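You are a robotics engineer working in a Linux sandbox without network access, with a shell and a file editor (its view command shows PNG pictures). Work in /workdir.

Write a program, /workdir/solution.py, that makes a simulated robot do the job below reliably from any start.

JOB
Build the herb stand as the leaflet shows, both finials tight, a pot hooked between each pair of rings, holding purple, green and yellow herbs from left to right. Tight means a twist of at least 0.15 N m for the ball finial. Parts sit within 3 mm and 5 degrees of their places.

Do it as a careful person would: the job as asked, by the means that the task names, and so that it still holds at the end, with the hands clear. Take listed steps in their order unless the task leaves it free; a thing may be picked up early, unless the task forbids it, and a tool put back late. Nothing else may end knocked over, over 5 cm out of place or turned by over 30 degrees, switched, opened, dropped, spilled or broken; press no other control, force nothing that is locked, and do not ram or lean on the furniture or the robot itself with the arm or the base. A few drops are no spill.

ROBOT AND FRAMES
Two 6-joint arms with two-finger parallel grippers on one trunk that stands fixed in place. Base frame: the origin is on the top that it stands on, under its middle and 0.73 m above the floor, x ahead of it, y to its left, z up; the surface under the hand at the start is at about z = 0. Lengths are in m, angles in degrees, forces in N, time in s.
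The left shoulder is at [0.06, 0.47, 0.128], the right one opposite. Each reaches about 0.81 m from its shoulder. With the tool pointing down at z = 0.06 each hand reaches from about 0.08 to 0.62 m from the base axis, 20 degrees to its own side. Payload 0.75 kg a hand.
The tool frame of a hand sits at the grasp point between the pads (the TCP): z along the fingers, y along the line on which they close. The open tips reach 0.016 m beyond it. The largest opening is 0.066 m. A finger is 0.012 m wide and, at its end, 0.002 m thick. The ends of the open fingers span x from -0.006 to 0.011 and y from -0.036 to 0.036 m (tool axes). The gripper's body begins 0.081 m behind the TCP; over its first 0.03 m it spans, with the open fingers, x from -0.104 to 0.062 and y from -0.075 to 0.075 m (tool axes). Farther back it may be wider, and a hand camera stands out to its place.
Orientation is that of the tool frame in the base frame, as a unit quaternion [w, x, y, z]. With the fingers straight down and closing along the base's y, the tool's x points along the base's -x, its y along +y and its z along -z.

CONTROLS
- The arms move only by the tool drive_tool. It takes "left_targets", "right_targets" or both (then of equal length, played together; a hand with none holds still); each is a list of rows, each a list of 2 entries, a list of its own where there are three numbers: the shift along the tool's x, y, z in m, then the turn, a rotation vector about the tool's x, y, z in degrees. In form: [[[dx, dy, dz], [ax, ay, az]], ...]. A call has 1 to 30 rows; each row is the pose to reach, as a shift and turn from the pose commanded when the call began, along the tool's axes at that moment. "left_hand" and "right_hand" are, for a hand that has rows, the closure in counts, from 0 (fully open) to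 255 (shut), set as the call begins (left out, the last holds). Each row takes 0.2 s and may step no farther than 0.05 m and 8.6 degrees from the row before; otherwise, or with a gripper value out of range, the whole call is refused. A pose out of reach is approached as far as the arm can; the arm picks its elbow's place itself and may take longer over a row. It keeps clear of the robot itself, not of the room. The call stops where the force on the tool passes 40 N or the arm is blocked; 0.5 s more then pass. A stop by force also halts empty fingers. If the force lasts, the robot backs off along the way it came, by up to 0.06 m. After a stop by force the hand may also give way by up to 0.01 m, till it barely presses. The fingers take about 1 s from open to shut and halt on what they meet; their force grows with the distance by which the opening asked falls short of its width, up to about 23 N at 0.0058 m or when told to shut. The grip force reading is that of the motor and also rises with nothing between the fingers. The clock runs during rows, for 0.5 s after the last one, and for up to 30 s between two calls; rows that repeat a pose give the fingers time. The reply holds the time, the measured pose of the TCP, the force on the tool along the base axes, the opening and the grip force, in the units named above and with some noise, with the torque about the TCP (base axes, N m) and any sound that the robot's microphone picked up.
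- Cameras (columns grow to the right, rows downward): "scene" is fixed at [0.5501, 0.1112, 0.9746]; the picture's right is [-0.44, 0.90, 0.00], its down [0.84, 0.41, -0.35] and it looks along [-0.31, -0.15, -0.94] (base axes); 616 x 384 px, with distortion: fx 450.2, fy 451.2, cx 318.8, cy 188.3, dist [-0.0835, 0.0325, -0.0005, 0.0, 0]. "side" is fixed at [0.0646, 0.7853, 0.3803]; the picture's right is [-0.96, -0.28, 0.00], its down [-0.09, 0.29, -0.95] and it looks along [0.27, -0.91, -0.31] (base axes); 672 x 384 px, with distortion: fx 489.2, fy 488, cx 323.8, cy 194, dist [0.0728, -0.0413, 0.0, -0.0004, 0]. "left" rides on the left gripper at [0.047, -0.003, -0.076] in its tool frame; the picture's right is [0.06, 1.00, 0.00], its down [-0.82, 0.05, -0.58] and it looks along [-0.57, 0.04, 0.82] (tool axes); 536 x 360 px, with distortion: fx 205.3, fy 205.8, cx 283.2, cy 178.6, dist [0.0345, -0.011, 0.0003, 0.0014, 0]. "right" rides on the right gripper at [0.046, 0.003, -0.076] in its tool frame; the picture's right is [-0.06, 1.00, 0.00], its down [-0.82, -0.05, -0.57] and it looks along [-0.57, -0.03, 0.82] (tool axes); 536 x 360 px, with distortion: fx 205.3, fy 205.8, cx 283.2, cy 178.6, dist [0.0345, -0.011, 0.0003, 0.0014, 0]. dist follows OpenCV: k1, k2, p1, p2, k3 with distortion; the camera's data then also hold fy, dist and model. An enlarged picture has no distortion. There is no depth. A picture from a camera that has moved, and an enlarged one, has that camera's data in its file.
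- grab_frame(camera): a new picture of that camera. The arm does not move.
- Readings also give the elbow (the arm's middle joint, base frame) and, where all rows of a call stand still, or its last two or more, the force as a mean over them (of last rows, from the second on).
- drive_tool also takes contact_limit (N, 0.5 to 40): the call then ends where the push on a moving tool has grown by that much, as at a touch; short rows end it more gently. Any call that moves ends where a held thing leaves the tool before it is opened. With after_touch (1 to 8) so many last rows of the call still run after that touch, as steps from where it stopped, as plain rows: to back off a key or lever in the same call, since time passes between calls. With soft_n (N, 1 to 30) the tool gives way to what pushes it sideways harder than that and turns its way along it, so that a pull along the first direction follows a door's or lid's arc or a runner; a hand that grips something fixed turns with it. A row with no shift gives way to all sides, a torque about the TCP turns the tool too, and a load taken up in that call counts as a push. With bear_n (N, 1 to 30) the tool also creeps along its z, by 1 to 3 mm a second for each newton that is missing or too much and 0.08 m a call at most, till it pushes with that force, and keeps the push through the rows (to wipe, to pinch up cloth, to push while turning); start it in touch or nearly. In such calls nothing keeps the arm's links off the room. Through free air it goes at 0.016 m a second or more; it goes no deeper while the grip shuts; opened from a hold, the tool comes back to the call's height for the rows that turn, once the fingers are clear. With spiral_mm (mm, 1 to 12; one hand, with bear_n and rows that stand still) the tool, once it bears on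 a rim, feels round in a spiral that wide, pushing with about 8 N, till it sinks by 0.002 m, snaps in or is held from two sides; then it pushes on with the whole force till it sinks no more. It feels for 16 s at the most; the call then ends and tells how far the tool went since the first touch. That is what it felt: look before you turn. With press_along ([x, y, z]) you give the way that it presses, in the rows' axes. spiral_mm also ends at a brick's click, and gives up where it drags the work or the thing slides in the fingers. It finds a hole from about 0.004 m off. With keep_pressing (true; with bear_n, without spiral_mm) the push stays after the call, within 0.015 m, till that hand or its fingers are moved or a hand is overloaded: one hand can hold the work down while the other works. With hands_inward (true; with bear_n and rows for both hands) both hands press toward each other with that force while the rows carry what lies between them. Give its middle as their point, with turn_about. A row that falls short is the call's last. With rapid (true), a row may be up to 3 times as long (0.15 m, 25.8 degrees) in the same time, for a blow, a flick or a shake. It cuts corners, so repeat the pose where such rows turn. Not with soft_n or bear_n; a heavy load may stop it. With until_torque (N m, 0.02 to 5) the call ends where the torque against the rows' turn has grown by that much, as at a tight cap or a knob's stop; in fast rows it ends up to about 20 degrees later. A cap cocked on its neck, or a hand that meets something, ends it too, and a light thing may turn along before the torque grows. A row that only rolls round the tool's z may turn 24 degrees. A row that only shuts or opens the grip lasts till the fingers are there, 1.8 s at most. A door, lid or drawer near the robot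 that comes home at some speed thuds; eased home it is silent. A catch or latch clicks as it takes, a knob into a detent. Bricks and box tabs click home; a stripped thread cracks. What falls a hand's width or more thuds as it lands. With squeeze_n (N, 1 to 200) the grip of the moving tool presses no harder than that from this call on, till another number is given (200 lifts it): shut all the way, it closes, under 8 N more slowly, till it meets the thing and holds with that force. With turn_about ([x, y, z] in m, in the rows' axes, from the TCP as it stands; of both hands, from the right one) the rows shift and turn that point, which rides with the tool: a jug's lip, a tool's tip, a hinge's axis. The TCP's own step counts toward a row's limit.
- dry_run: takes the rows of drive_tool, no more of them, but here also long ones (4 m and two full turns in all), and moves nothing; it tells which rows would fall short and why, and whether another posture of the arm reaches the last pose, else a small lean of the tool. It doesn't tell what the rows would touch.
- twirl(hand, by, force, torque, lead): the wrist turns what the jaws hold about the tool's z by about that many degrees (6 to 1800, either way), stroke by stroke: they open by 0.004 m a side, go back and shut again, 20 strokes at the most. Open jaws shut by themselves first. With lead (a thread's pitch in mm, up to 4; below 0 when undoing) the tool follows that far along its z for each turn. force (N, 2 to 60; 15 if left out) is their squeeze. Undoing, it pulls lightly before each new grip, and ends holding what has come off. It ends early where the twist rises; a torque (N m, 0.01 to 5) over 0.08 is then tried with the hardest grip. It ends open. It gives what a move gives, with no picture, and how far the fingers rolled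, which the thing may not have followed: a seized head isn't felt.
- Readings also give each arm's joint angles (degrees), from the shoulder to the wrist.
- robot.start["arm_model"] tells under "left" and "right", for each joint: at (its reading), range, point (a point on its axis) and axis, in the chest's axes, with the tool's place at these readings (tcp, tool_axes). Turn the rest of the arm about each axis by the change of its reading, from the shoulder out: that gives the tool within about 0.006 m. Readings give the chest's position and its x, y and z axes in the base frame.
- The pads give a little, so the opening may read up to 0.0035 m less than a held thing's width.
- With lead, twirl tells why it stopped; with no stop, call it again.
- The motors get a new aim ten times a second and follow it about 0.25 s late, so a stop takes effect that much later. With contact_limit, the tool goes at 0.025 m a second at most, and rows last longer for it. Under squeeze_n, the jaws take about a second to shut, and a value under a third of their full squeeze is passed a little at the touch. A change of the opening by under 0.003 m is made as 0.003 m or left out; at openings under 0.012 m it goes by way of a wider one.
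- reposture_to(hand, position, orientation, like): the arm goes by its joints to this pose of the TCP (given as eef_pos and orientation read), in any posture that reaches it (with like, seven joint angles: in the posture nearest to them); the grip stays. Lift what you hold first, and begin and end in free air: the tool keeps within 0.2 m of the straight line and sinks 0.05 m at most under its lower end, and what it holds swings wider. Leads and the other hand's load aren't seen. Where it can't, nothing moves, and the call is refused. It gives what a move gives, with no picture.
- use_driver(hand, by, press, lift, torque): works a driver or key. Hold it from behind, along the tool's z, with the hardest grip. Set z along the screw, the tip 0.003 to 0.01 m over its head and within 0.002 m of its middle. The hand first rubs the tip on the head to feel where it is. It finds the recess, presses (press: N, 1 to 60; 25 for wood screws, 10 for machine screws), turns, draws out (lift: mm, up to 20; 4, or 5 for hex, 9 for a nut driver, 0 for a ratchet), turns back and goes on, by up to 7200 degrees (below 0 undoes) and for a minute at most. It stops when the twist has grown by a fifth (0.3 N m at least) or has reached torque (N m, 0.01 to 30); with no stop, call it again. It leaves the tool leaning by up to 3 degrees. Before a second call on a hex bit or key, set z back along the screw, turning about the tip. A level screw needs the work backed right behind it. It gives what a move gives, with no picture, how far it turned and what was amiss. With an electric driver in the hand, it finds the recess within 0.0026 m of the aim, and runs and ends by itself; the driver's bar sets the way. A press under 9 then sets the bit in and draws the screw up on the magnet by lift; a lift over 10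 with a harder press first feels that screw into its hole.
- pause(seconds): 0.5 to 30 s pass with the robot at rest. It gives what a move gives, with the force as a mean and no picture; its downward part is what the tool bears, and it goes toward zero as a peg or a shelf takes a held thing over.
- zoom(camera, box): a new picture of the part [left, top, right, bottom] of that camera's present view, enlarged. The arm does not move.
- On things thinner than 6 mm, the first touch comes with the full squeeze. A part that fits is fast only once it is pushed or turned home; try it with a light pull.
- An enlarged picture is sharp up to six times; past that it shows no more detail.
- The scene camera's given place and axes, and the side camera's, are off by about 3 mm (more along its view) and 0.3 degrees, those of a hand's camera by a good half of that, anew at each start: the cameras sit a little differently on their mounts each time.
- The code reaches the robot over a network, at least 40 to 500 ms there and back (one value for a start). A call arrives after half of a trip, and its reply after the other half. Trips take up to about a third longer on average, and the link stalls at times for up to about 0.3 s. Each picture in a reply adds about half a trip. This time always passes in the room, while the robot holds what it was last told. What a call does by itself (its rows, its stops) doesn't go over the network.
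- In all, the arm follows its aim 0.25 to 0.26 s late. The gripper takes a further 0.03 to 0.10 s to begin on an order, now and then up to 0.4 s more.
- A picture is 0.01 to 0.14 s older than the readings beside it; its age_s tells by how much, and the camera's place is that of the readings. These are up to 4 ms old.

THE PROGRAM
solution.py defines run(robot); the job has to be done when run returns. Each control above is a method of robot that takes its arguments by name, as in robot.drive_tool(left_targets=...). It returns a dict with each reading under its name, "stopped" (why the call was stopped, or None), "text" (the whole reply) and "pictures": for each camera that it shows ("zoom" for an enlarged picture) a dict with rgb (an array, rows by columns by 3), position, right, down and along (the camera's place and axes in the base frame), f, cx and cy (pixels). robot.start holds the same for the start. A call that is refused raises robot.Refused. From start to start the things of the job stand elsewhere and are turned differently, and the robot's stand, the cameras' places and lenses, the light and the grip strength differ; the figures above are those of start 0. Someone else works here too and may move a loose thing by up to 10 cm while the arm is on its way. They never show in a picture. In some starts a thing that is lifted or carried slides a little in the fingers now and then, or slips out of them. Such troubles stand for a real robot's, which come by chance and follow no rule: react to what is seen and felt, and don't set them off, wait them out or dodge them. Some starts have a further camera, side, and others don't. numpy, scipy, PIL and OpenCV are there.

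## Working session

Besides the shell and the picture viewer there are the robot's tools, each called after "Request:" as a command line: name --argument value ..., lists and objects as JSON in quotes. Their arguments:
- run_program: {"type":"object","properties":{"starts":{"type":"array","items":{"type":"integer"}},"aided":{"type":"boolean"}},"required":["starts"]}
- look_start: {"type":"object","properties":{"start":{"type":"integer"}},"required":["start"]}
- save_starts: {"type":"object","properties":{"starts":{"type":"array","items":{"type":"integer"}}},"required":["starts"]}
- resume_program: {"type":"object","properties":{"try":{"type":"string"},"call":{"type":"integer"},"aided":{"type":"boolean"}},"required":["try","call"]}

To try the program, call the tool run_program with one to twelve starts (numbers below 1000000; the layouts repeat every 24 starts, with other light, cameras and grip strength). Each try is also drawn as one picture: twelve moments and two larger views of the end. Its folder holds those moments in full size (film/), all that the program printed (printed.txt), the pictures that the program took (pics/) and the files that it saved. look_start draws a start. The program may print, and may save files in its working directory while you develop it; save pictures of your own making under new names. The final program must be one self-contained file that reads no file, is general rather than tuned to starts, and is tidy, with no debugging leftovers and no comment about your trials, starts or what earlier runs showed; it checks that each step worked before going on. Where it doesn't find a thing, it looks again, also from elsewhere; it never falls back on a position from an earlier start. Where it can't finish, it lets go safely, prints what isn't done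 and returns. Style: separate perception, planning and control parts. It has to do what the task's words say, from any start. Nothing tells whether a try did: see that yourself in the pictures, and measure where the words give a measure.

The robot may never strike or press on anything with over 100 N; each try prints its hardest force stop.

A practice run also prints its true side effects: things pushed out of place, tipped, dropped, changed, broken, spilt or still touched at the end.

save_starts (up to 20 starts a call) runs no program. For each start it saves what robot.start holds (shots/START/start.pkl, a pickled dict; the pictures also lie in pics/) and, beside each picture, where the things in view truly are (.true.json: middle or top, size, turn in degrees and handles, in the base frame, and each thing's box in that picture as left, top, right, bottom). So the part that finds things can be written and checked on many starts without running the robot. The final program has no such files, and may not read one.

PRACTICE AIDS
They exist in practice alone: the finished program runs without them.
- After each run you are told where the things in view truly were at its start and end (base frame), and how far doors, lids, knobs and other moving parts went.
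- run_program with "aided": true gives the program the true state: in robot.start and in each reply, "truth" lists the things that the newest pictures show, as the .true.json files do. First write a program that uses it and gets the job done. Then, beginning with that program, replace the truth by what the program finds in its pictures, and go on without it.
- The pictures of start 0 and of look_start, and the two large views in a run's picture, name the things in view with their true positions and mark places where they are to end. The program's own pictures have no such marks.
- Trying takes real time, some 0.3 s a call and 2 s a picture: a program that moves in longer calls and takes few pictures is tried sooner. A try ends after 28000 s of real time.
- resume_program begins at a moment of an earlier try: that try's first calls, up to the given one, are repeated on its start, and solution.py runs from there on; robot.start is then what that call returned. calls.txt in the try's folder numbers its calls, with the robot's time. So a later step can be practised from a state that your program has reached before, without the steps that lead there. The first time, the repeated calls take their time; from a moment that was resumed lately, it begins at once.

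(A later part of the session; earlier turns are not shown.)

```bash
cd /workdir; cat src/f_*.py
```

```text
def hue_maps(view, bodies):
    """How well each pixel goes with each hue, leaving out what known things cover."""
    columns, rows = view.size.astype(int)
    grid = np.stack(np.meshgrid(np.arange(1, columns, 3), np.arange(1, rows, 3)), -1)
    tone = cast(view.camera.world[:3, 3], view.ray(grid).reshape(-1, 3), bodies)[1].reshape(grid.shape[:2])
    coarse = view.sample(grid)
    paper = coarse[tone == WHITE] if np.sum(tone == WHITE) > 60 else coarse.reshape(-1, 3)
    paper = paper[paper.min(1) >= np.percentile(paper.min(1), 50 if np.sum(tone == WHITE) > 60 else 90)]
    colour = (view.smooth + 4) / (np.median(paper, 0) + 4).astype(np.float32)
    r, g, b = np.moveaxis(np.log(colour), -1, 0)
    light = colour.max(-1)

    def above(value, low, high):
        return np.clip((value - low) / (high - low), 0, 1)

    maps = {"purple": above(b - g, 0.15, 0.35), "yellow": above(g - b, 0.6, 0.8) * above(g - r, -0.3, -0.2) * above(light, 0.4, 0.6),
            "green": above(g - r, 0.0, 0.15) * above(g - b, 0.15, 0.35), "dark": above(light, 0.6, 0.42),
            "brown": above(r - g, 0.15, 0.25) * above(light, 0.25, 0.35) * above(light, 1.0, 0.85), "brass": above(r - b, 0.5, 0.8),
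            "grey": above(np.abs(r - b), 0.3, 0.2) * above(light, 0.85, 0.55) * above(light, 0.1, 0.2)}
    maps["leaf"] = np.maximum.reduce([maps["purple"], maps["yellow"], maps["green"]])
    maps["leaf"] = np.maximum(cv2.dilate(maps["leaf"], np.ones((2, 2), np.uint8)), 0.4 * maps["dark"])
    bare = np.isin(tone, (WHITE, PINE, BROWN)).astype(np.uint8)
    bare = cv2.resize(bare, None, fx=3, fy=3, interpolation=cv2.INTER_NEAREST)
    bare = np.pad(bare, ((0, 2), (0, 2)), "edge")[:rows, :columns]
    return {hue: (image * bare).astype(np.float32) for hue, image in maps.items()}


def stencil(view, kind, placed):
    """Masks of a kind's hues and of a halo round them, and where its middle lies in them."""
    pixels, depth = view.project(apply(placed, np.vstack([kind.shape.points, kind.shape.middle])))
    halo = max(2, int(round(0.005 * view.f[0] / depth[-1])))
    corner = np.round(pixels[-1] - pixels.min(0)).astype(int) + halo + 1
    pixels = pixels - pixels[-1] + corner
    label = np.zeros(np.ceil(pixels.max(0)[::-1]).astype(int) + halo + 2, np.uint8)
    first = np.cumsum([0] + [len(s.points) for s in kind.shape.solids])
    for k in np.argsort([-depth[a:b].mean() for a, b in zip(first, first[1:])]):
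        hull = cv2.convexHull(np.round(pixels[first[k]:first[k + 1]] * 8).astype(np.int32))
        cv2.fillConvexPoly(label, hull, int(kind.shape.tones[k]) + 1, shift=3)
    masks = {hue: np.isin(label, [t + 1 for t, h in kind.hues.items() if h == hue]) for hue in set(kind.hues.values())}
    inner = np.logical_or.reduce(list(masks.values()))
    ring = (cv2.dilate(inner.astype(np.uint8), np.ones((2 * halo + 1,) * 2, np.uint8)) > 0) & ~inner
    return masks, ring, corner


def sweep(view, kind, maps, floor, near, radius):
    """Poses, best first, at which a kind's silhouette covers its hues and is ringed by others."""
    eye, found = view.camera.world[:3, 3], []
    tile, pad = int(min(view.f[0] * 0.16, view.size[0] / 2)), int(view.size.max())
    hues = sorted(set(kind.hues.values()))
    maps = {hue: np.pad(maps[hue], (pad, pad + tile)) for hue in hues}
    any_hue = np.maximum.reduce(list(maps.values()))

    def land(pixel, rest):
        ray, height = view.ray(pixel), apply(rest, kind.shape.middle)[2]
        spot = eye + ray * (height - eye[2]) / min(ray[2], -1e-3)
        return eye + ray * (height + floor(spot, kind) - eye[2]) / min(ray[2], -1e-3)

    def put(rest, yaw, spot):
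        turned = pose(rotation=turn(Z, yaw)) @ rest
        return shifted(turned, spot - apply(turned, kind.shape.middle))

    for left, top in itertools.product(range(0, int(view.size[0]), tile), range(0, int(view.size[1]), tile)):
        if any_hue[pad + top:pad + top + tile, pad + left:pad + left + tile].sum() < 8:
            continue
        for rest, headings in zip(kind.rests, kind.headings):
            spot = land((left + tile / 2, top + tile / 2), rest)
            away = np.linalg.norm(spot - eye)
            if np.linalg.norm((spot - near)[:2]) > radius + 0.15 * away or spot[2] > eye[2] - 0.2 * away or away < 0.1:
                continue
            for yaw in headings:
                masks, ring, corner = stencil(view, kind, put(rest, yaw, spot))
                if max(ring.shape) > pad:
                    continue
                x, y = pad + left - corner[0], pad + top - corner[1]
                window = np.s_[y:y + tile + ring.shape[0] - 1, x:x + tile + ring.shape[1] - 1]
                total = sum(mask.sum() for mask in masks.values())
                score = sum(cv2.matchTemplate(maps[hue][window], np.float32(mask / total), cv2.TM_CCORR) for hue, mask in masks.items())
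                score = score - 0.8 * cv2.matchTemplate(any_hue[window], np.float32(ring / ring.sum()), cv2.TM_CCORR)
                for _ in range(2):
                    _, best, _, at = cv2.minMaxLoc(score)
                    cv2.circle(score, at, min(ring.shape) // 2, 0, -1)
                    if best > 0.2:
                        found.append((best, rest, yaw, (left + at[0], top + at[1])))
    kept = []
    for best, rest, yaw, pixel in sorted(found, key=lambda f: -f[0])[:400]:
        spot = land(pixel, rest)
        on_table = np.all(spot[:2] > TABLE.low[:2]) and np.all(spot[:2] < TABLE.high[:2])
        rivals = [k for k in kept if np.linalg.norm((k[2] - spot)[:2]) < 0.03]
        if on_table and np.linalg.norm((spot - near)[:2]) < radius and len(rivals) < 4:
            if not any(k[3] is rest and abs(wrap(k[4] - yaw)) < 25 for k in rivals):
                kept.append((best, put(rest, yaw, spot), spot, rest, yaw))
    return [k[:2] for k in kept]


def recognise(views, kind, guesses, bodies):
    """Fits a kind from each guessed pose; gives the best part and how well it fits, from 0 to 1."""
    best, best_merit, best_share = None, -np.inf, 0.0
    for guess in guesses:
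        part = Part(kind, guess)
        part.doubt_on_floor(4, 3 if kind in RAILS else 12, rocking=2)
        fit = Fit(views, bodies + [part], [part], [part]).search(draws=600).refine((5, 3, 2))
        if fit.expected.get(part, 0) >= 15 and fit.merit(part) > best_merit:
            best, best_merit, best_share = part, fit.merit(part), fit.share()
    if kind is POTS and best is not None and len(guesses) < 6:
        return recognise(views, kind, [best.local @ pose(rotation=turn(Z, a)) for a in range(0, 360, 20)], bodies)
    return best, best_share


def bloom(view, maps, part):
    """The shares of purple and of yellow in a herb's foliage."""
    pixels = view.project(apply(part.world, lathe([(8, 90), (14, 80), (14, 70), (4, 96)]) * MM))[0]
    return {hue: float(view.sample(pixels, maps[hue]).mean()) for hue in ("purple", "yellow")}


def has_rings(view, maps, rail):
    """Whether brass shows on a rail's bar at most of the places where the round rail has its rings."""
    bar = np.array([[(0, s * y + d, 3) for d in np.arange(-4, 4.1, 0.5)] for s in BOTH for y in RINGS]) * MM
    return np.sum(view.sample(view.project(apply(rail.world, bar))[0], maps["brass"]).max(1) > 0.5) >= 4


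class Eyes:
    """Takes pictures and keeps the world's model in step with them."""

    SURE = 0.6

    def __init__(self, robot, world):
        self.robot, self.world, self.whole = robot, world, {}
        for name, picture in robot.start["pictures"].items():
            camera = world.limbs[name].camera if name in HANDS else Node(camera_pose(picture), spread(3.5, 0.35))
            self.whole[name] = View(picture, camera)

    def shoot(self, camera, around=None):
        """A new view from a camera, enlarged round some points if they are given."""
        whole = self.whole[camera]
        if around is None:
            picture = self.robot.grab_frame(camera=camera)["pictures"][camera]
        else:
            pixels = np.clip(whole.project(around)[0], 0, whole.size)
            size = whole.size * np.clip(np.max((np.ptp(pixels, axis=0) + 14) / whole.size), 1 / 6, 0.9)
            corner = np.clip((pixels.min(0) + pixels.max(0) - size) / 2, 0, whole.size - size)
            picture = self.robot.zoom(camera=camera, box=np.round(np.r_[corner, corner + size]).astype(int).tolist())["pictures"]["zoom"]
        if camera in HANDS:
            self.world.limbs[camera].note_camera(camera_pose(picture))
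        return View(picture, whole.camera)

    def faces(self, camera, point):
        """Whether a point lies well within a camera's picture."""
        pixel, depth = self.whole[camera].project(point)
        return depth > 0.03 and self.whole[camera].inside(pixel, 8)

    def find_mounts(self):
        """Finds where each hand's camera really sits, from the fingers in its first picture."""
        for hand, limb in self.world.limbs.items():
            fit = Fit([self.whole[hand]], list(limb.fingers.values()), [limb.camera]).search().refine()
            if fit.share() < 0.5:
                fit.undo()

    def find_board(self, camera):
        """Looks for the foot on its board, and makes the board the anchor."""
        world, view = self.world, self.shoot(camera)
        bodies = world.bodies()
        mover = world.limbs[camera].hand if camera in HANDS else view.camera
        best, best_share = None, self.SURE
        for _, guess in sweep(view, FOOT_KIND, hue_maps(view, bodies), world.floor, X * 0.3, 0.3)[:4]:
            board = Node(pose(guess[:3, 3] * [1, 1, 0], turn(Z, wrap(heading(guess[:3, 0]), 180))), spread((9, 9, 0), (0, 0, 3)), shape=BOARD)
            foot = Node(np.eye(4), spread((2, 2, 0), (0, 0, 0.5)), board, FOOT)
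            fit = Fit([view], bodies + [board, foot], [board, mover], [board, foot]).search().search(0.3).refine()
            if fit.share() > best_share:
                best, best_share = (board, foot, mover.local), fit.share()
            mover.local = fit.start[1]
        if best:
            world.board, world.foot = best[:2]
            if camera not in HANDS:
                mover.local, mover.cov = best[2], spread(1.0, 0.08)
        return best is not None

    def find_leaflet(self, views):
        world, best, best_merit = self.world, None, 20
        for x, y in itertools.product((0.24, 0.28), np.arange(-0.15, 0.16, 0.05)):
            leaflet = Node(world.board.world @ pose((x, y, 0)), spread((15, 25, 0), (0, 0.5, 3)), shape=LEAFLET)
            fit = Fit(views, world.bodies() + [leaflet], [leaflet], [leaflet]).search(draws=600).refine((5, 3, 2))
            if fit.merit(leaflet) > best_merit:
                best, best_merit = leaflet, fit.merit(leaflet)
        world.leaflet = best
        return best is not None

    def orient(self, views, mover):
        """Moves a hand or a fixed camera till the board and the foot lie right in its views."""
        world = self.world
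        marks, start, rng = [world.board, world.foot], mover.local, np.random.default_rng(0)
        best, best_matched, best_share = start, 0, 0.0
        for attempt in range(10):
            mover.local = start
            fit = Fit(views, world.bodies(), [mover], marks)
            mover.local = nudge(start, rng.multivariate_normal(np.zeros(6), mover.cov) * min(attempt, 1.5))
            fit.search(1.0 if attempt < 3 else 2.0).refine((6, 4, 3))
            if sum(fit.matched.values()) > best_matched:
                best, best_matched, best_share = mover.local, sum(fit.matched.values()), fit.share()
            if best_share > 0.72 or sum(fit.expected.values()) < 30:
                break
        found = best_share > 0.45 and best_matched >= 25
        mover.local = best if found else start
        return found

    def look(self, hands, focus=(), close_ups=()):
        """Looks with the hands' cameras, and enlarged round points with any camera.

        Corrects the hands, the cameras and the parts in focus, and gives the parts that were seen.
        """
        world = self.world
        limbs = [world.limbs[hand] for hand in hands]
        views = [self.shoot(hand) for hand in hands] + [self.shoot(camera, points) for camera, points in close_ups]
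        cameras = list({self.whole[camera].camera for camera, _ in close_ups if camera not in HANDS})
        before = {node: node.local for node in [limb.hand for limb in limbs] + list(focus)}
        for limb, view in zip(limbs, views):
            self.orient([view], limb.hand)
        seen = [part for part in focus if self.follow(views, part)]
        free = [limb.hand for limb in limbs] + seen
        world.foot.cov = spread((0.2, 0.2, 0), (0, 0, 0.03))
        fit = Fit(views, world.bodies(), free + cameras + [world.foot], [world.board, world.foot] + seen)
        fit.start[:len(free)] = [before[node] for node in free]
        fit.refine((4, 3, 2))
        for limb in limbs:
            limb.learn(limb.hand.local, fit.cov_of(limb.hand))
        for part in seen:
            part.cov = fit.cov_of(part)
        for camera in cameras:
            camera.cov = fit.cov_of(camera) + spread(0.1, 0.005)
        self.latest = views
        return seen

    def follow(self, views, part):
        """Fits a part near where it is thought to be; leaves it as it was if it isn't there."""
        start = part.local
        for width in (1.0, 2.5):
            fit = Fit(views, self.world.bodies(), [part], [part]).search(width).refine((6, 4, 3))
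            if fit.share() > self.SURE and fit.matched[part] >= 12:
                return True
            part.local = start
        return False

    def confirm(self, camera, part):
        """Whether an enlarged picture shows a part just where it is thought to be."""
        view = self.shoot(camera, part.corners())
        fit = Fit([view], self.world.bodies([part]) + [part], [part], [part]).search(draws=300).refine((5, 3, 2))
        if fit.share() > self.SURE and fit.matched[part] >= 20:
            return True
        fit.undo()
        return False

    def spot(self, camera, view, kind, count, near, radius):
        """Finds up to so many more parts of a kind in a view, each checked in an enlarged picture."""
        world, found, tries = self.world, [], 0
        guesses = [guess for _, guess in sweep(view, kind, hue_maps(view, world.bodies()), world.floor, near, radius)]
        while guesses and len(found) < count and tries < count + 5:
            middle, tries = apply(guesses[0], kind.shape.middle), tries + 1
            here = [np.linalg.norm((apply(g, kind.shape.middle) - middle)[:2]) < 0.025 for g in guesses]
            rivals, guesses = list(itertools.compress(guesses, here))[:2], [g for g, h in zip(guesses, here) if not h]
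            points = apply(rivals[0], kind.shape.points)
            close = self.shoot(camera, np.concatenate([points, middle + np.kron([[1], [-1]], np.eye(3)) * 0.05]))
            maps = hue_maps(close, world.bodies())
            rivals += [g for _, g in sweep(close, kind, maps, world.floor, middle, 0.02 if kind in RAILS else 0.035)[:3]]
            part, share = recognise([close], kind, rivals, world.bodies())
            if share > self.SURE and (kind not in RAILS or has_rings(close, maps, part) == (kind is ROUND_RAILS)):
                part.bloom = bloom(close, maps, part) if kind is HERBS else None
                world.parts.append(part)
                found.append(part)
                guesses = [g for g in guesses if clearance(apply(g, kind.shape.middle)[None], 0.0, [part]) > 0.012]
        return found
```

```bash
cd /workdir; cat src/g_*.py
```

```text
# ======================================================================================
# Planning: room to move, grasps, and ways
# ======================================================================================

BLADE_SKIN = Shape([Solid(BLADE, BLACK)]).skin(7 * MM)
FINGER_SKIN = np.concatenate([BLADE_SKIN, Shape([hidden(KNUCKLE)]).skin(16 * MM)])
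PALM_SKIN = PALM.skin(28 * MM)
ROOMY = 0.03


def box_distance(points, low, high):
    return np.linalg.norm(np.maximum(np.maximum(low - points, points - high), 0), axis=-1)


def clearance(points, radii, bodies, most=ROOMY):
    """For each set of balls, the least distance to any of the bodies, up to a limit."""
    flat, radii = points.reshape(-1, 3), np.broadcast_to(radii, points.shape[:-1]).ravel()
    gap = np.full(len(flat), most)
    for body in bodies:
        radius = radii + body.margin
        world, reach = body.world, most + radius.max()
        corners = apply(world, body.shape.points)
        low, high = corners.min(0) - reach, corners.max(0) + reach
        near = np.flatnonzero(flat[:, 2] < high[2])
        near = near[np.all((flat[near] > low) & (flat[near] < high), 1)]
        local = apply(inverse(world), flat[near])
        for solid in body.shape.solids if len(near) else ():
            rough = box_distance(local, solid.low, solid.high)
            close = rough - radius[near] < gap[near]
            depth = (local[close] @ solid.planes[:, :3].T + solid.planes[:, 3]).max(1)
            which = near[close]
            gap[which] = np.minimum(gap[which], np.where(depth > 0, np.maximum(depth, rough[close]), depth) - radius[which])
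    return gap.reshape(points.shape[:-1]).min(-1)


def arm_balls(limb, q, gap, load=None):
    """Balls that cover the arm for each set of joint readings; their radii hold the safety margins."""
    finger = FINGER_SKIN + Y * gap / 2
    points = np.concatenate([finger, finger * [1, -1, 1], PALM_SKIN] + ([] if load is None else [load]))
    radii = np.interp(points[:, 2], [-0.09, -0.04, 0.01], [0.012, 0.005, 0.001])
    radii[len(points) - (0 if load is None else len(load)):] = 0
    tool = limb.true_pose(q)
    points = points @ np.swapaxes(tool[:, :3, :3], 1, 2) + tool[:, None, :3, 3]
    elbow, wrist = limb.elbow_and_wrist(q)
    forearm = elbow[:, None] + np.linspace(0, 1, 6)[:, None] * (wrist - elbow)[:, None]
    return np.concatenate([points, forearm], 1), np.concatenate([radii, [0.078, 0.06, 0.055, 0.055, 0.055, 0.055]])


def line(a, b, step=0.01):
    """Poses on the straight way from one pose to another, the first left out."""
    distance, angle = apart(a, b)
    count, twist = max(1, math.ceil(distance / step), math.ceil(angle / 4)), twist_to(a, b)
    return np.array([nudge(a, twist * (k + 1) / count) for k in range(count)])


def standoff(kind, grasp):
    """How far the tool has to draw back from a grasp for its fingers to be well clear of the thing."""
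    points = apply(inverse(grasp.tool), kind.skin)
    return FINGER_TIP + 0.02 - points[np.abs(points[:, 0]) < 0.035, 2].min()


class Place:
    """A pose for a part, with the shifts from it by which the part comes in or goes out."""

    def __init__(self, at, way=(Z * 0.03,), upright_tool=False):
        self.at, self.way, self.upright_tool = at, list(way), upright_tool


class Seat:
    """Where a part belongs: a pose in the axes of another thing.

    Its gates are the heights over that pose at which the part passes an opening, each with the
    aim that this takes (both in mm). Its mates are the parts that have those openings.
    """

    def __init__(self, name, kind, base, at, gates, mates=(), colour=None):
        self.name, self.kind, self.base, self.local = name, kind, base, pose(np.array(at) * MM)
        self.gates, self.mates, self.colour = np.array(gates) * MM, list(mates), colour
        self.part, self.spin = None, np.eye(4)

    def where(self):
        return self.base.world @ self.local

    def shift(self, height):
        """From the seat to where the part is at a height on its way in."""
        return Z * height

    def above(self, height):
        return shifted(self.where() @ self.spin, self.shift(height))

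    def height(self, part):
        """How far each of a part's key points is over its place."""
        return (apply(part.world, part.kind.keys) - apply(self.above(0), part.kind.keys))[:, 2]

    def place(self):
        top = self.gates[0, 0] + 0.014
        return Place(self.where(), [self.shift(top), self.shift(top / 2)], self.kind is FINIALS)


class RailSeat(Seat):
    """A rail's place: across the tops of the posts."""

    def where(self):
        a, b = (apply(post.world, Z * (SHOULDER + 10) * MM) * [1, 1, 0] for post in self.mates)
        return pose((a + b) / 2, turn(Z, heading(a - b) - 90)) @ self.local


class StudSeat(Seat):
    """A finial's place: upright under the top of a post's stud."""

    def where(self):
        return pose(apply(self.base.world, Z * STUD_TOP * MM)) @ self.local


class HookSeat(Seat):
    """A pot's place on the round rail. The pot comes from the robot's side and meets the rail with the flare of its hook."""

    def where(self):
        return pose(self.base.world[:3, 3], turn(Z, wrap(heading(self.base.world[:3, 1]) - 90, 180))) @ self.local

    def shift(self, height):
        return Z * height - self.where()[:3, 0] * np.interp(height, [0.004, 0.012, 0.024, 0.031], [0, 0.0014, 0.0014, 0.012])


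class Planner:
    def __init__(self, world):
        self.world = world

    def obstacles(self, hand, but=(), other_arm=True):
        world = self.world
        others = world.limbs[OTHER[hand]].bodies if other_arm else []
        return world.things(list(but) + [world.limbs[hand].held]) + [world.walls] + others

    def room(self, hand, tools, gap, obstacles, most=0.012):
        """For each tool pose, the joints' slack in degrees and the clearance, which is below zero if out of reach."""
        limb = self.world.limbs[hand]
        q = limb.joints_for(tools)
        slack, clear = limb.kin.slack(q), np.full(len(q), -1.0)
        if np.any(slack > 0):
            clear[slack > 0] = clearance(*arm_balls(limb, q[slack > 0], gap), obstacles, most)
        return slack, clear

    def rate(self, part, place, hands=HANDS, grasps=None):
        """The merit of holding a part at a place, for each hand and grasp, with the best of its symmetric turns."""
        kind, rated = part.kind, {}
        for hand in hands:
            obstacles = self.obstacles(hand, [part], other_arm=False)
            for grasp in grasps or kind.grasps:
                tools = place.at @ kind.spins @ grasp.tool
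                tilt = np.arccos(np.clip(-tools[:, 2, 2], -1, 1)) / DEG
                left = np.flatnonzero((tilt < (8 if place.upright_tool else 68)) & (np.abs(tools[:, 2, 1]) < 0.45))
                merit = -(tilt / 45) ** 2 - grasp.cost - (self.world.limbs[hand].joints_for(tools)[:, 5] / 240) ** 2
                slack, clear = np.full(len(tools), 15.0), np.full(len(tools), 0.012)
                back = standoff(kind, grasp)
                stations = [tools] + [tools @ pose(-Z * d) for d in (back, back / 2)] + [pose(shift) @ tools for shift in place.way]
                for station in stations:
                    if len(left):
                        s, c = self.room(hand, station[left], grasp.opening, obstacles)
                        slack[left], clear[left] = np.minimum(slack[left], s), np.minimum(clear[left], c)
                        left = left[(s > 2.5) & (c > 0)]
                if len(left):
                    merit = merit + slack / 15 + clear / 0.012
                    best = left[np.argmax(merit[left])]
                    rated[hand, grasp] = (merit[best], kind.spins[best])
        return rated

    def free_spots(self, part):
        """Places where a part can be put down for a new grasp, those with the most room first."""
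        world, kind, spots = self.world, part.kind, []
        others = [b for b in world.things([part]) if b is not world.table]
        for x, y in itertools.product((-0.145, -0.12, -0.1, -0.22, 0.11), np.arange(-0.3, 0.31, 0.05)):
            at = apply(world.board.world, (x, y, 0))
            floors = {world.floor(at + 0.04 * d, kind) for d in (X, -X, Y, -Y)}
            if len(floors) == 1:
                at[2] = floors.pop()
                low = clearance((at + Z * 0.012 + lathe([(24, 0)], sides=10) * MM)[None], 0.0, others, 0.004)[0]
                around = clearance((at + Z * 0.15)[None, None], 0.0, [b for b in others if b is not world.board], 0.3)[0]
                wide = clearance((at + Z * 0.04)[None, None], 0.0, [b for b in others if b is not world.board], 0.15)[0]
                if low > 0.0035 and wide > 0.055:
                    spots.append((wide + 0.5 * around - 0.15 * abs(y), at))
        kept = []
        for _, at in sorted(spots, key=lambda s: -s[0]):
            if all(np.linalg.norm(at - other) > 0.06 for other in kept):
                kept.append(at)
        return kept[:4]

    def relays(self, part, rest):
        kind = part.kind
        yaws = [0] if kind.round and rest[2, 2] > 0.9 else range(0, 360, 45)
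        for at, yaw in itertools.product(self.free_spots(part), yaws):
            turned = pose(rotation=turn(Z, yaw)) @ rest
            yield Place(shifted(turned, at - apply(turned, kind.shape.middle) * [1, 1, 0]))

    def route(self, part, start, goal):
        """The first leg of the best way for a part: hand, grasp, and the place to bring it to.

        Where no one grasp serves at both ends, the part is put down on the way, twice at the most.
        """
        def link(a, b):
            return max(((a[key][0] + b[key][0], key) for key in a if key in b), key=lambda m: m[0], default=None)

        here, there = self.rate(part, start), self.rate(part, goal)
        direct = link(here, there)
        if direct or not here or not there:
            return (*direct[1], goal) if direct else None
        upright = [(place, self.rate(part, place)) for place in self.relays(part, part.kind.rests[0])]
        upright = [(place, rated, link(rated, there)[0]) for place, rated in upright if link(rated, there)]
        legs = [(link(here, rated), rest, place) for place, rated, rest in upright if link(here, rated)]
        if not legs and start.at[2, 2] < 0.5:
            for place in self.relays(part, min(part.kind.rests, key=lambda r: abs(r[2, 2] - start.at[2, 2]))):
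                rated = self.rate(part, place)
                onward = [link(rated, second)[0] for _, second, _ in upright if link(rated, second)]
                if onward and link(here, rated):
                    legs.append((link(here, rated), max(onward), place))
        if not legs:
            return None
        first, _, place = max(legs, key=lambda leg: leg[0][0] + leg[1])
        return (*first[1], place)

    def vantages(self, hand, points, but=()):
        """Tool poses, best first, from which a free hand sees some points well, and across the other hand's view."""
        world, target, tools = self.world, points.mean(0), []
        limb, other = world.limbs[hand], world.limbs[OTHER[hand]]
        for yaw, away, slope, aside in itertools.product(range(0, 360, 15), (0.17, 0.22, 0.28), (28, 42), (28, 42)):
            axes = pointing_down(yaw, aside + slope - 90)
            tools.append(pose(target - turn(Z, yaw) @ turn(Y, slope) @ X * away - axes @ limb.camera.local[:3, 3], axes))
        tools = np.array(tools)
        slack, clear = self.room(hand, tools, WIDEST, self.obstacles(hand), 0.02)
        screens = [b for b in world.things([world.foot, world.board, world.table, *but]) + other.bodies]
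        rated = []
        for tool in tools[(slack > 4) & (clear > 0.018)]:
            eye = apply(tool, limb.camera.local[:3, 3])
            seen = np.mean(cast(eye, unit(points - eye), screens)[0] > np.linalg.norm(points - eye, axis=1))
            across = abs(math.sin((heading(target - eye) - heading(target - other.camera.world[:3, 3])) * DEG))
            rated.append((2 * seen + 0.6 * across - 3 * np.linalg.norm(target - eye) - (limb.joints_for(tool)[5] / 200) ** 2, tool))
        return [tool for _, tool in sorted(rated, key=lambda r: -r[0])]

    def way_to(self, hand, goal, gap, but=()):
        """Joint readings that lead to a tool pose: up, across and down, as low as leaves room. None if there is no way."""
        limb = self.world.limbs[hand]
        obstacles, start = self.obstacles(hand, but), limb.hand.world
        load = None if limb.held is None else apply(limb.held.local, limb.held.kind.skin)
        ends = []
        for end in (start, goal):
            rungs = limb.joints_for(np.array([shifted(end, Z * h) for h in np.arange(0, 0.3, 0.015)]))
            clear = clearance(*arm_balls(limb, rungs, gap, load), obstacles)
            good = (limb.kin.slack(rungs) > 0) & (clear > min(clear[0] - 0.002, 0.002))
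            good[0] = True
            ends.append(rungs[:int(np.cumprod(good).sum())])
        if limb.kin.slack(ends[1][0]) < 0 or clear[0] < -0.004:
            return None
        best, best_clear = None, 0.002
        for height in np.arange(min(start[2, 3], goal[2, 3]), max(start[2, 3], goal[2, 3]) + 0.25, 0.03):
            up, down = (rungs[:max(1, round((height - end[2, 3]) / 0.015) + 1)] for rungs, end in zip(ends, (start, goal)))
            for via in ([], [np.r_[up[-1][0], -8, 75, 0, 100, up[-1][5]], np.r_[down[-1][0], -8, 75, 0, 100, down[-1][5]]]):
                corners = [up[-1], *via, down[-1]]
                across = np.concatenate([np.linspace(a, b, 2 + int(np.max(np.abs(b - a) / [1.5, 1.5, 1.5, 4, 4, 6])))
                                         for a, b in zip(corners, corners[1:])])
                clear = clearance(*arm_balls(limb, across, gap, load), obstacles).min() - 0.01 * len(via)
                if clear > best_clear:
                    best, best_clear = [up, across, down[::-1]], clear
                if clear >= 0.02:
                    return best
        return best
```

```bash
cd /workdir; cat src/h_*.py src/i_*.py
```

```text
# ======================================================================================
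# Control: driving an arm
# ======================================================================================

class Trouble(Exception):
    """A step did not go as planned; it may be tried anew."""


class NoWay(Trouble):
    """An arm can't get to a pose."""


class Lost(Trouble):
    """A part is not where it was thought to be."""

    def __init__(self, part, how):
        super().__init__(f"the {part.name} {how}")
        self.part = part


class Arm:
    """Drives one arm to true poses.

    Each joint trails its aim by a sag, and by its friction times a drag that goes from -1 to 1
    with the way the joint last moved. Both are followed from the readings while the arm is free.
    """

    FRICTION = np.array([0.12, 0.65, 0.35, 0.15, 0.25, 0.25])

    def __init__(self, robot, world, planner, name):
        self.robot, self.world, self.planner, self.name = robot, world, planner, name
        self.limb = world.limbs[name]
        self.command, self.wanted, self.free = self.limb.read, self.limb.q, True
        self.sag, self.drag = np.zeros(6), np.zeros(6)
        self.reply = robot.start

    @property
    def pose(self):
        return self.limb.hand.world

    @property
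    def aim(self):
        return self.limb.kin.solve(self.command)

    def take(self, reply):
        self.reply = reply
        for hand, limb in self.world.limbs.items():
            limb.note(tool_pose(reply, hand), reply[f"{hand}_finger_gap"])

    def observe(self, dragged=False):
        """Splits how far the joints trail into sag and drag; the drag is known for the joints that just moved."""
        lag = self.aim - self.limb.q
        self.drag = np.where(dragged, self.drag, np.clip((lag - self.sag) / self.FRICTION, -1, 1))
        self.sag, self.wanted = lag - self.FRICTION * self.drag, self.limb.q

    def resume(self):
        """Takes up the command anew after the robot has changed it by itself."""
        self.wanted, self.free = self.limb.q, False
        self.command = self.limb.kin.forward(self.wanted + self.sag + self.FRICTION * self.drag)
        if "is now the measured one" in self.reply["text"]:
            self.command = self.limb.read

    def play(self, aims, **options):
        """Sends aims for the joints as rows."""
        poses = list(self.limb.kin.forward(np.array(aims)))
        if apart(self.command, poses[0])[0] > 0.045 or apart(self.command, poses[0])[1] > 8:
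            poses[:1] = line(self.command, poses[0], 0.03)
        while poses:
            twists = [twist_to(self.command, p) for p in poses[:30]]
            twists = list(itertools.takewhile(lambda t: np.linalg.norm(t[3:]) < 150 * DEG, twists))
            rows = [[t[:3].tolist(), (t[3:] / DEG).tolist()] for t in twists]
            self.take(self.robot.drive_tool(**{f"{self.name}_targets": rows}, **options))
            self.command, poses = poses[len(rows) - 1], poses[len(rows):]
            if self.reply["stopped"]:
                self.resume()
            if self.limb.held is not None and self.limb.gap < self.limb.held.grasp.width * 0.4 - 0.0005:
                raise Lost(self.limb.held, f"has left the {self.name} hand")
            if self.reply["stopped"]:
                raise Trouble(f"the {self.name} arm was stopped: {self.reply['stopped']}")

    def run(self, path, free=True, **options):
        """Moves through joint readings; free tells that the hand touches nothing at the end."""
        if self.free:
            self.observe()
        aims, stroke = [], np.zeros(6)
        for q in path:
            step, self.wanted = q - self.wanted, q
            self.drag = np.clip(self.drag + step / 0.15, -1, 1)
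            stroke = np.where(stroke * step < 0, step, stroke + step)
            aims.append(q + self.sag + self.FRICTION * self.drag)
        self.free = False
        self.play(aims, **options)
        if free:
            self.free = True
            self.observe(np.abs(stroke) > 0.5)

    def paced(self, legs, speed=0.03):
        """Rows along legs of joint readings, which slow down at the end of each leg."""
        rows = []
        for leg in legs:
            tools = self.limb.kin.forward(leg)
            steps = [apart(a, b) for a, b in zip(tools, tools[1:])]
            marks = np.cumsum([0] + [max(distance / speed, angle / 6, 1e-6) for distance, angle in steps])
            if marks[-1] > 0.01:
                count = math.ceil(marks[-1])
                at = np.linspace(0, marks[-1], count + 1)[1:]
                at = np.r_[at[:-1], marks[-1] - np.array([0.4, 0]) * marks[-1] / count]
                rows += list(np.array([np.interp(at, marks, joint) for joint in leg.T]).T)
        return rows or [legs[-1][-1]]

    def closure(self, gap):
        return {} if gap is None else {f"{self.name}_hand": int(round(255 * (1 - min(gap / WIDEST, 1))))}

    def travel(self, goal, gap=None, but=()):
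        """Goes to a pose by a way that is clear of all things."""
        way = self.planner.way_to(self.name, goal, max(gap or 0, self.limb.gap), but)
        if way is None:
            raise NoWay(f"the {self.name} arm has no clear way")
        self.run(self.paced(way), **self.closure(gap))

    @property
    def meant(self):
        """The pose that the hand would have if nothing were in its way."""
        return self.pose if self.free else self.limb.true_pose(self.wanted)

    def slide(self, goal, speed=0.015, free=True, **options):
        """Goes straight to a pose."""
        q = self.limb.joints_for(np.concatenate([self.meant[None], line(self.meant, goal, 0.005)]))
        if self.limb.kin.slack(q[-1]) < min(-1, self.limb.kin.slack(q[0])):
            raise NoWay(f"the {self.name} arm can't reach that far")
        self.run(self.paced([q], speed), free, **options)

    def miss(self, goal, points):
        """How far points that ride with the tool are from where they would be at the goal: across, and in height."""
        off = apply(self.pose, points) - apply(goal, points)
        return np.linalg.norm(off[:, :2], axis=1).max(), np.abs(off[:, 2]).max()

    def settle(self, goal, points, tolerance, leeway=2.5 * MM):
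        """Comes down on a pose again and again, so that friction always acts alike, till the points are in place."""
        for attempt in range(12):
            now, wanted = apply(self.pose, points), apply(goal, points)
            middle, gain = now.mean(0), 1.0 if attempt == 0 else 0.6
            shift = (wanted.mean(0) - middle) * [1, 1, self.miss(goal, points)[1] > leeway]
            spin = rotvec(goal[:3, :3] @ self.pose[:3, :3].T)
            spin[:2] *= np.linalg.norm(spin[:2]) > 0.6 * DEG
            command = pose(middle + gain * shift, Rotation.from_rotvec(gain * spin).as_matrix()) @ pose(-middle) @ self.command
            self.play(self.limb.kin.solve(np.array([shifted(command, Z * 0.007 * share) for share in (1, 1, 0.5, 0.2, 0)])))
            self.free = True
            across, height = self.miss(goal, points)
            if across < tolerance * (1 + 0.1 * attempt) and height < leeway:
                break

    def sink(self, depth, speed=0.003):
        """Moves the command straight down and leaves all else as it is, so that a settled hand stays true."""
        if self.free:
            self.observe()
        self.wanted, self.free = self.limb.joints_for(shifted(self.meant, -Z * depth)), False
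        shares = np.linspace(0, 1, math.ceil(abs(depth) / speed) + 1)[1:]
        self.play(self.limb.kin.solve(np.array([shifted(self.command, -Z * depth * share) for share in shares])))

    def twirl(self, **options):
        self.take(self.robot.twirl(hand=self.name, **options))
        self.resume()

    def grip(self, gap, **options):
        """Opens or shuts the fingers where the hand is."""
        self.play([self.aim] * 5, **self.closure(gap), **options)

# ======================================================================================
# The job: finding the parts
# ======================================================================================

KIT = {ROUND_RAILS: 1, SQUARE_RAILS: 1, POSTS: 2, PLATES: 1, POTS: 3, HERBS: 3, FINIALS: 2}
HOLDERS = [(POSTS, (HOLDER_X, s * HOLDER_Y, BOARD_TOP)) for s in BOTH] + [(PLATES, (PLATE_HOLDER_X, 0, BOARD_TOP))]
COLOURS = ("purple", "green", "yellow")


class Scout:
    """Moves the arms out of the way or to good viewpoints, and has the eyes find what is missing."""

    def __init__(self, world, eyes, arms):
        self.world, self.eyes, self.arms = world, eyes, arms

    def park(self, hand):
        arm, goal = self.arms[hand], pose((0.34, SIDE[hand] * 0.45, 0.3), pointing_down())
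        if apart(arm.pose, goal)[0] > 0.04:
            arm.travel(goal, None if arm.limb.held else WIDEST)

    def watch(self, hand, points, but=()):
        """Brings a free hand to where it has a good view of some points; tells whether it got there."""
        for tool in self.arms[hand].planner.vantages(hand, points, but)[:5]:
            with contextlib.suppress(NoWay):
                self.arms[hand].travel(tool, WIDEST)
                return True
        return False

    def viewpoints(self):
        """Yields camera after camera: the fixed ones with the arms parked, then the hands' from over the table."""
        for hand in HANDS:
            self.park(hand)
        yield from (camera for camera in ("scene", "side", "scene") if camera in self.eyes.whole)
        for hand in HANDS:
            for x, y in ((0.24, 0.3), (0.36, 0.3), (0.33, 0.14), (0.2, 0.1)):
                with contextlib.suppress(NoWay):
                    self.arms[hand].travel(pose((x, SIDE[hand] * y, 0.28), pointing_down(0, 15)))
                    if self.world.board is not None:
                        self.eyes.look([hand])
                    yield hand
            self.park(hand)

    def survey(self):
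        world, eyes = self.world, self.eyes
        eyes.find_mounts()
        camera = next((camera for camera in self.viewpoints() if eyes.find_board(camera)), None)
        if camera is None:
            raise Trouble("the foot of the stand is not to be seen")
        eyes.find_leaflet([eyes.shoot(camera)])
        for kind, home in HOLDERS:
            part = Part(kind, world.board.world @ pose(np.array(home) * MM))
            part.doubt_on_floor(0.6, 1.5)
            if eyes.confirm(camera, part):
                world.parts.append(part)
        self.search()
        for hand in HANDS:
            for at, yaw in (((-0.08, 0.14, 0.23), 0), ((-0.03, 0.2, 0.24), -90)):
                with contextlib.suppress(NoWay):
                    self.arms[hand].travel(world.board.world @ pose(np.multiply(at, [1, SIDE[hand], 1]), pointing_down(SIDE[hand] * yaw)))
                    eyes.look([hand])
            self.park(hand)

    def missing(self):
        return {kind: count - len(self.world.of_kind(kind)) for kind, count in KIT.items() if len(self.world.of_kind(kind)) < count}

    def search(self):
        """Looks for the parts of the kit whose places aren't known."""
        world = self.world
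        for round_, camera in enumerate(self.viewpoints()):
            view = self.eyes.shoot(camera)
            if camera == "side":
                self.eyes.orient([view], view.camera)
            for kind, count in self.missing().items():
                likely = kind in RAILS and round_ == 0
                near = apply(world.board.world, (-0.125 if likely else 0, 0, 0))
                self.eyes.spot(camera, view, kind, count, near, 0.15 if likely else 0.7)
            if not self.missing():
                break
        herbs = [herb for herb in world.of_kind(HERBS) if herb.colour is None]
        left = [colour for colour in COLOURS if colour not in [herb.colour for herb in world.of_kind(HERBS)]]
        names = max(itertools.permutations(left, len(herbs)), key=lambda order: sum(h.bloom.get(c, 0.1) for h, c in zip(herbs, order)))
        for herb, colour in zip(herbs, names):
            herb.colour = colour

    def lose(self, part):
        """Forgets a part that isn't where it was thought to be."""
        if part.seat is not None:
            part.seat.part = None
        self.world.parts.remove(part)
```

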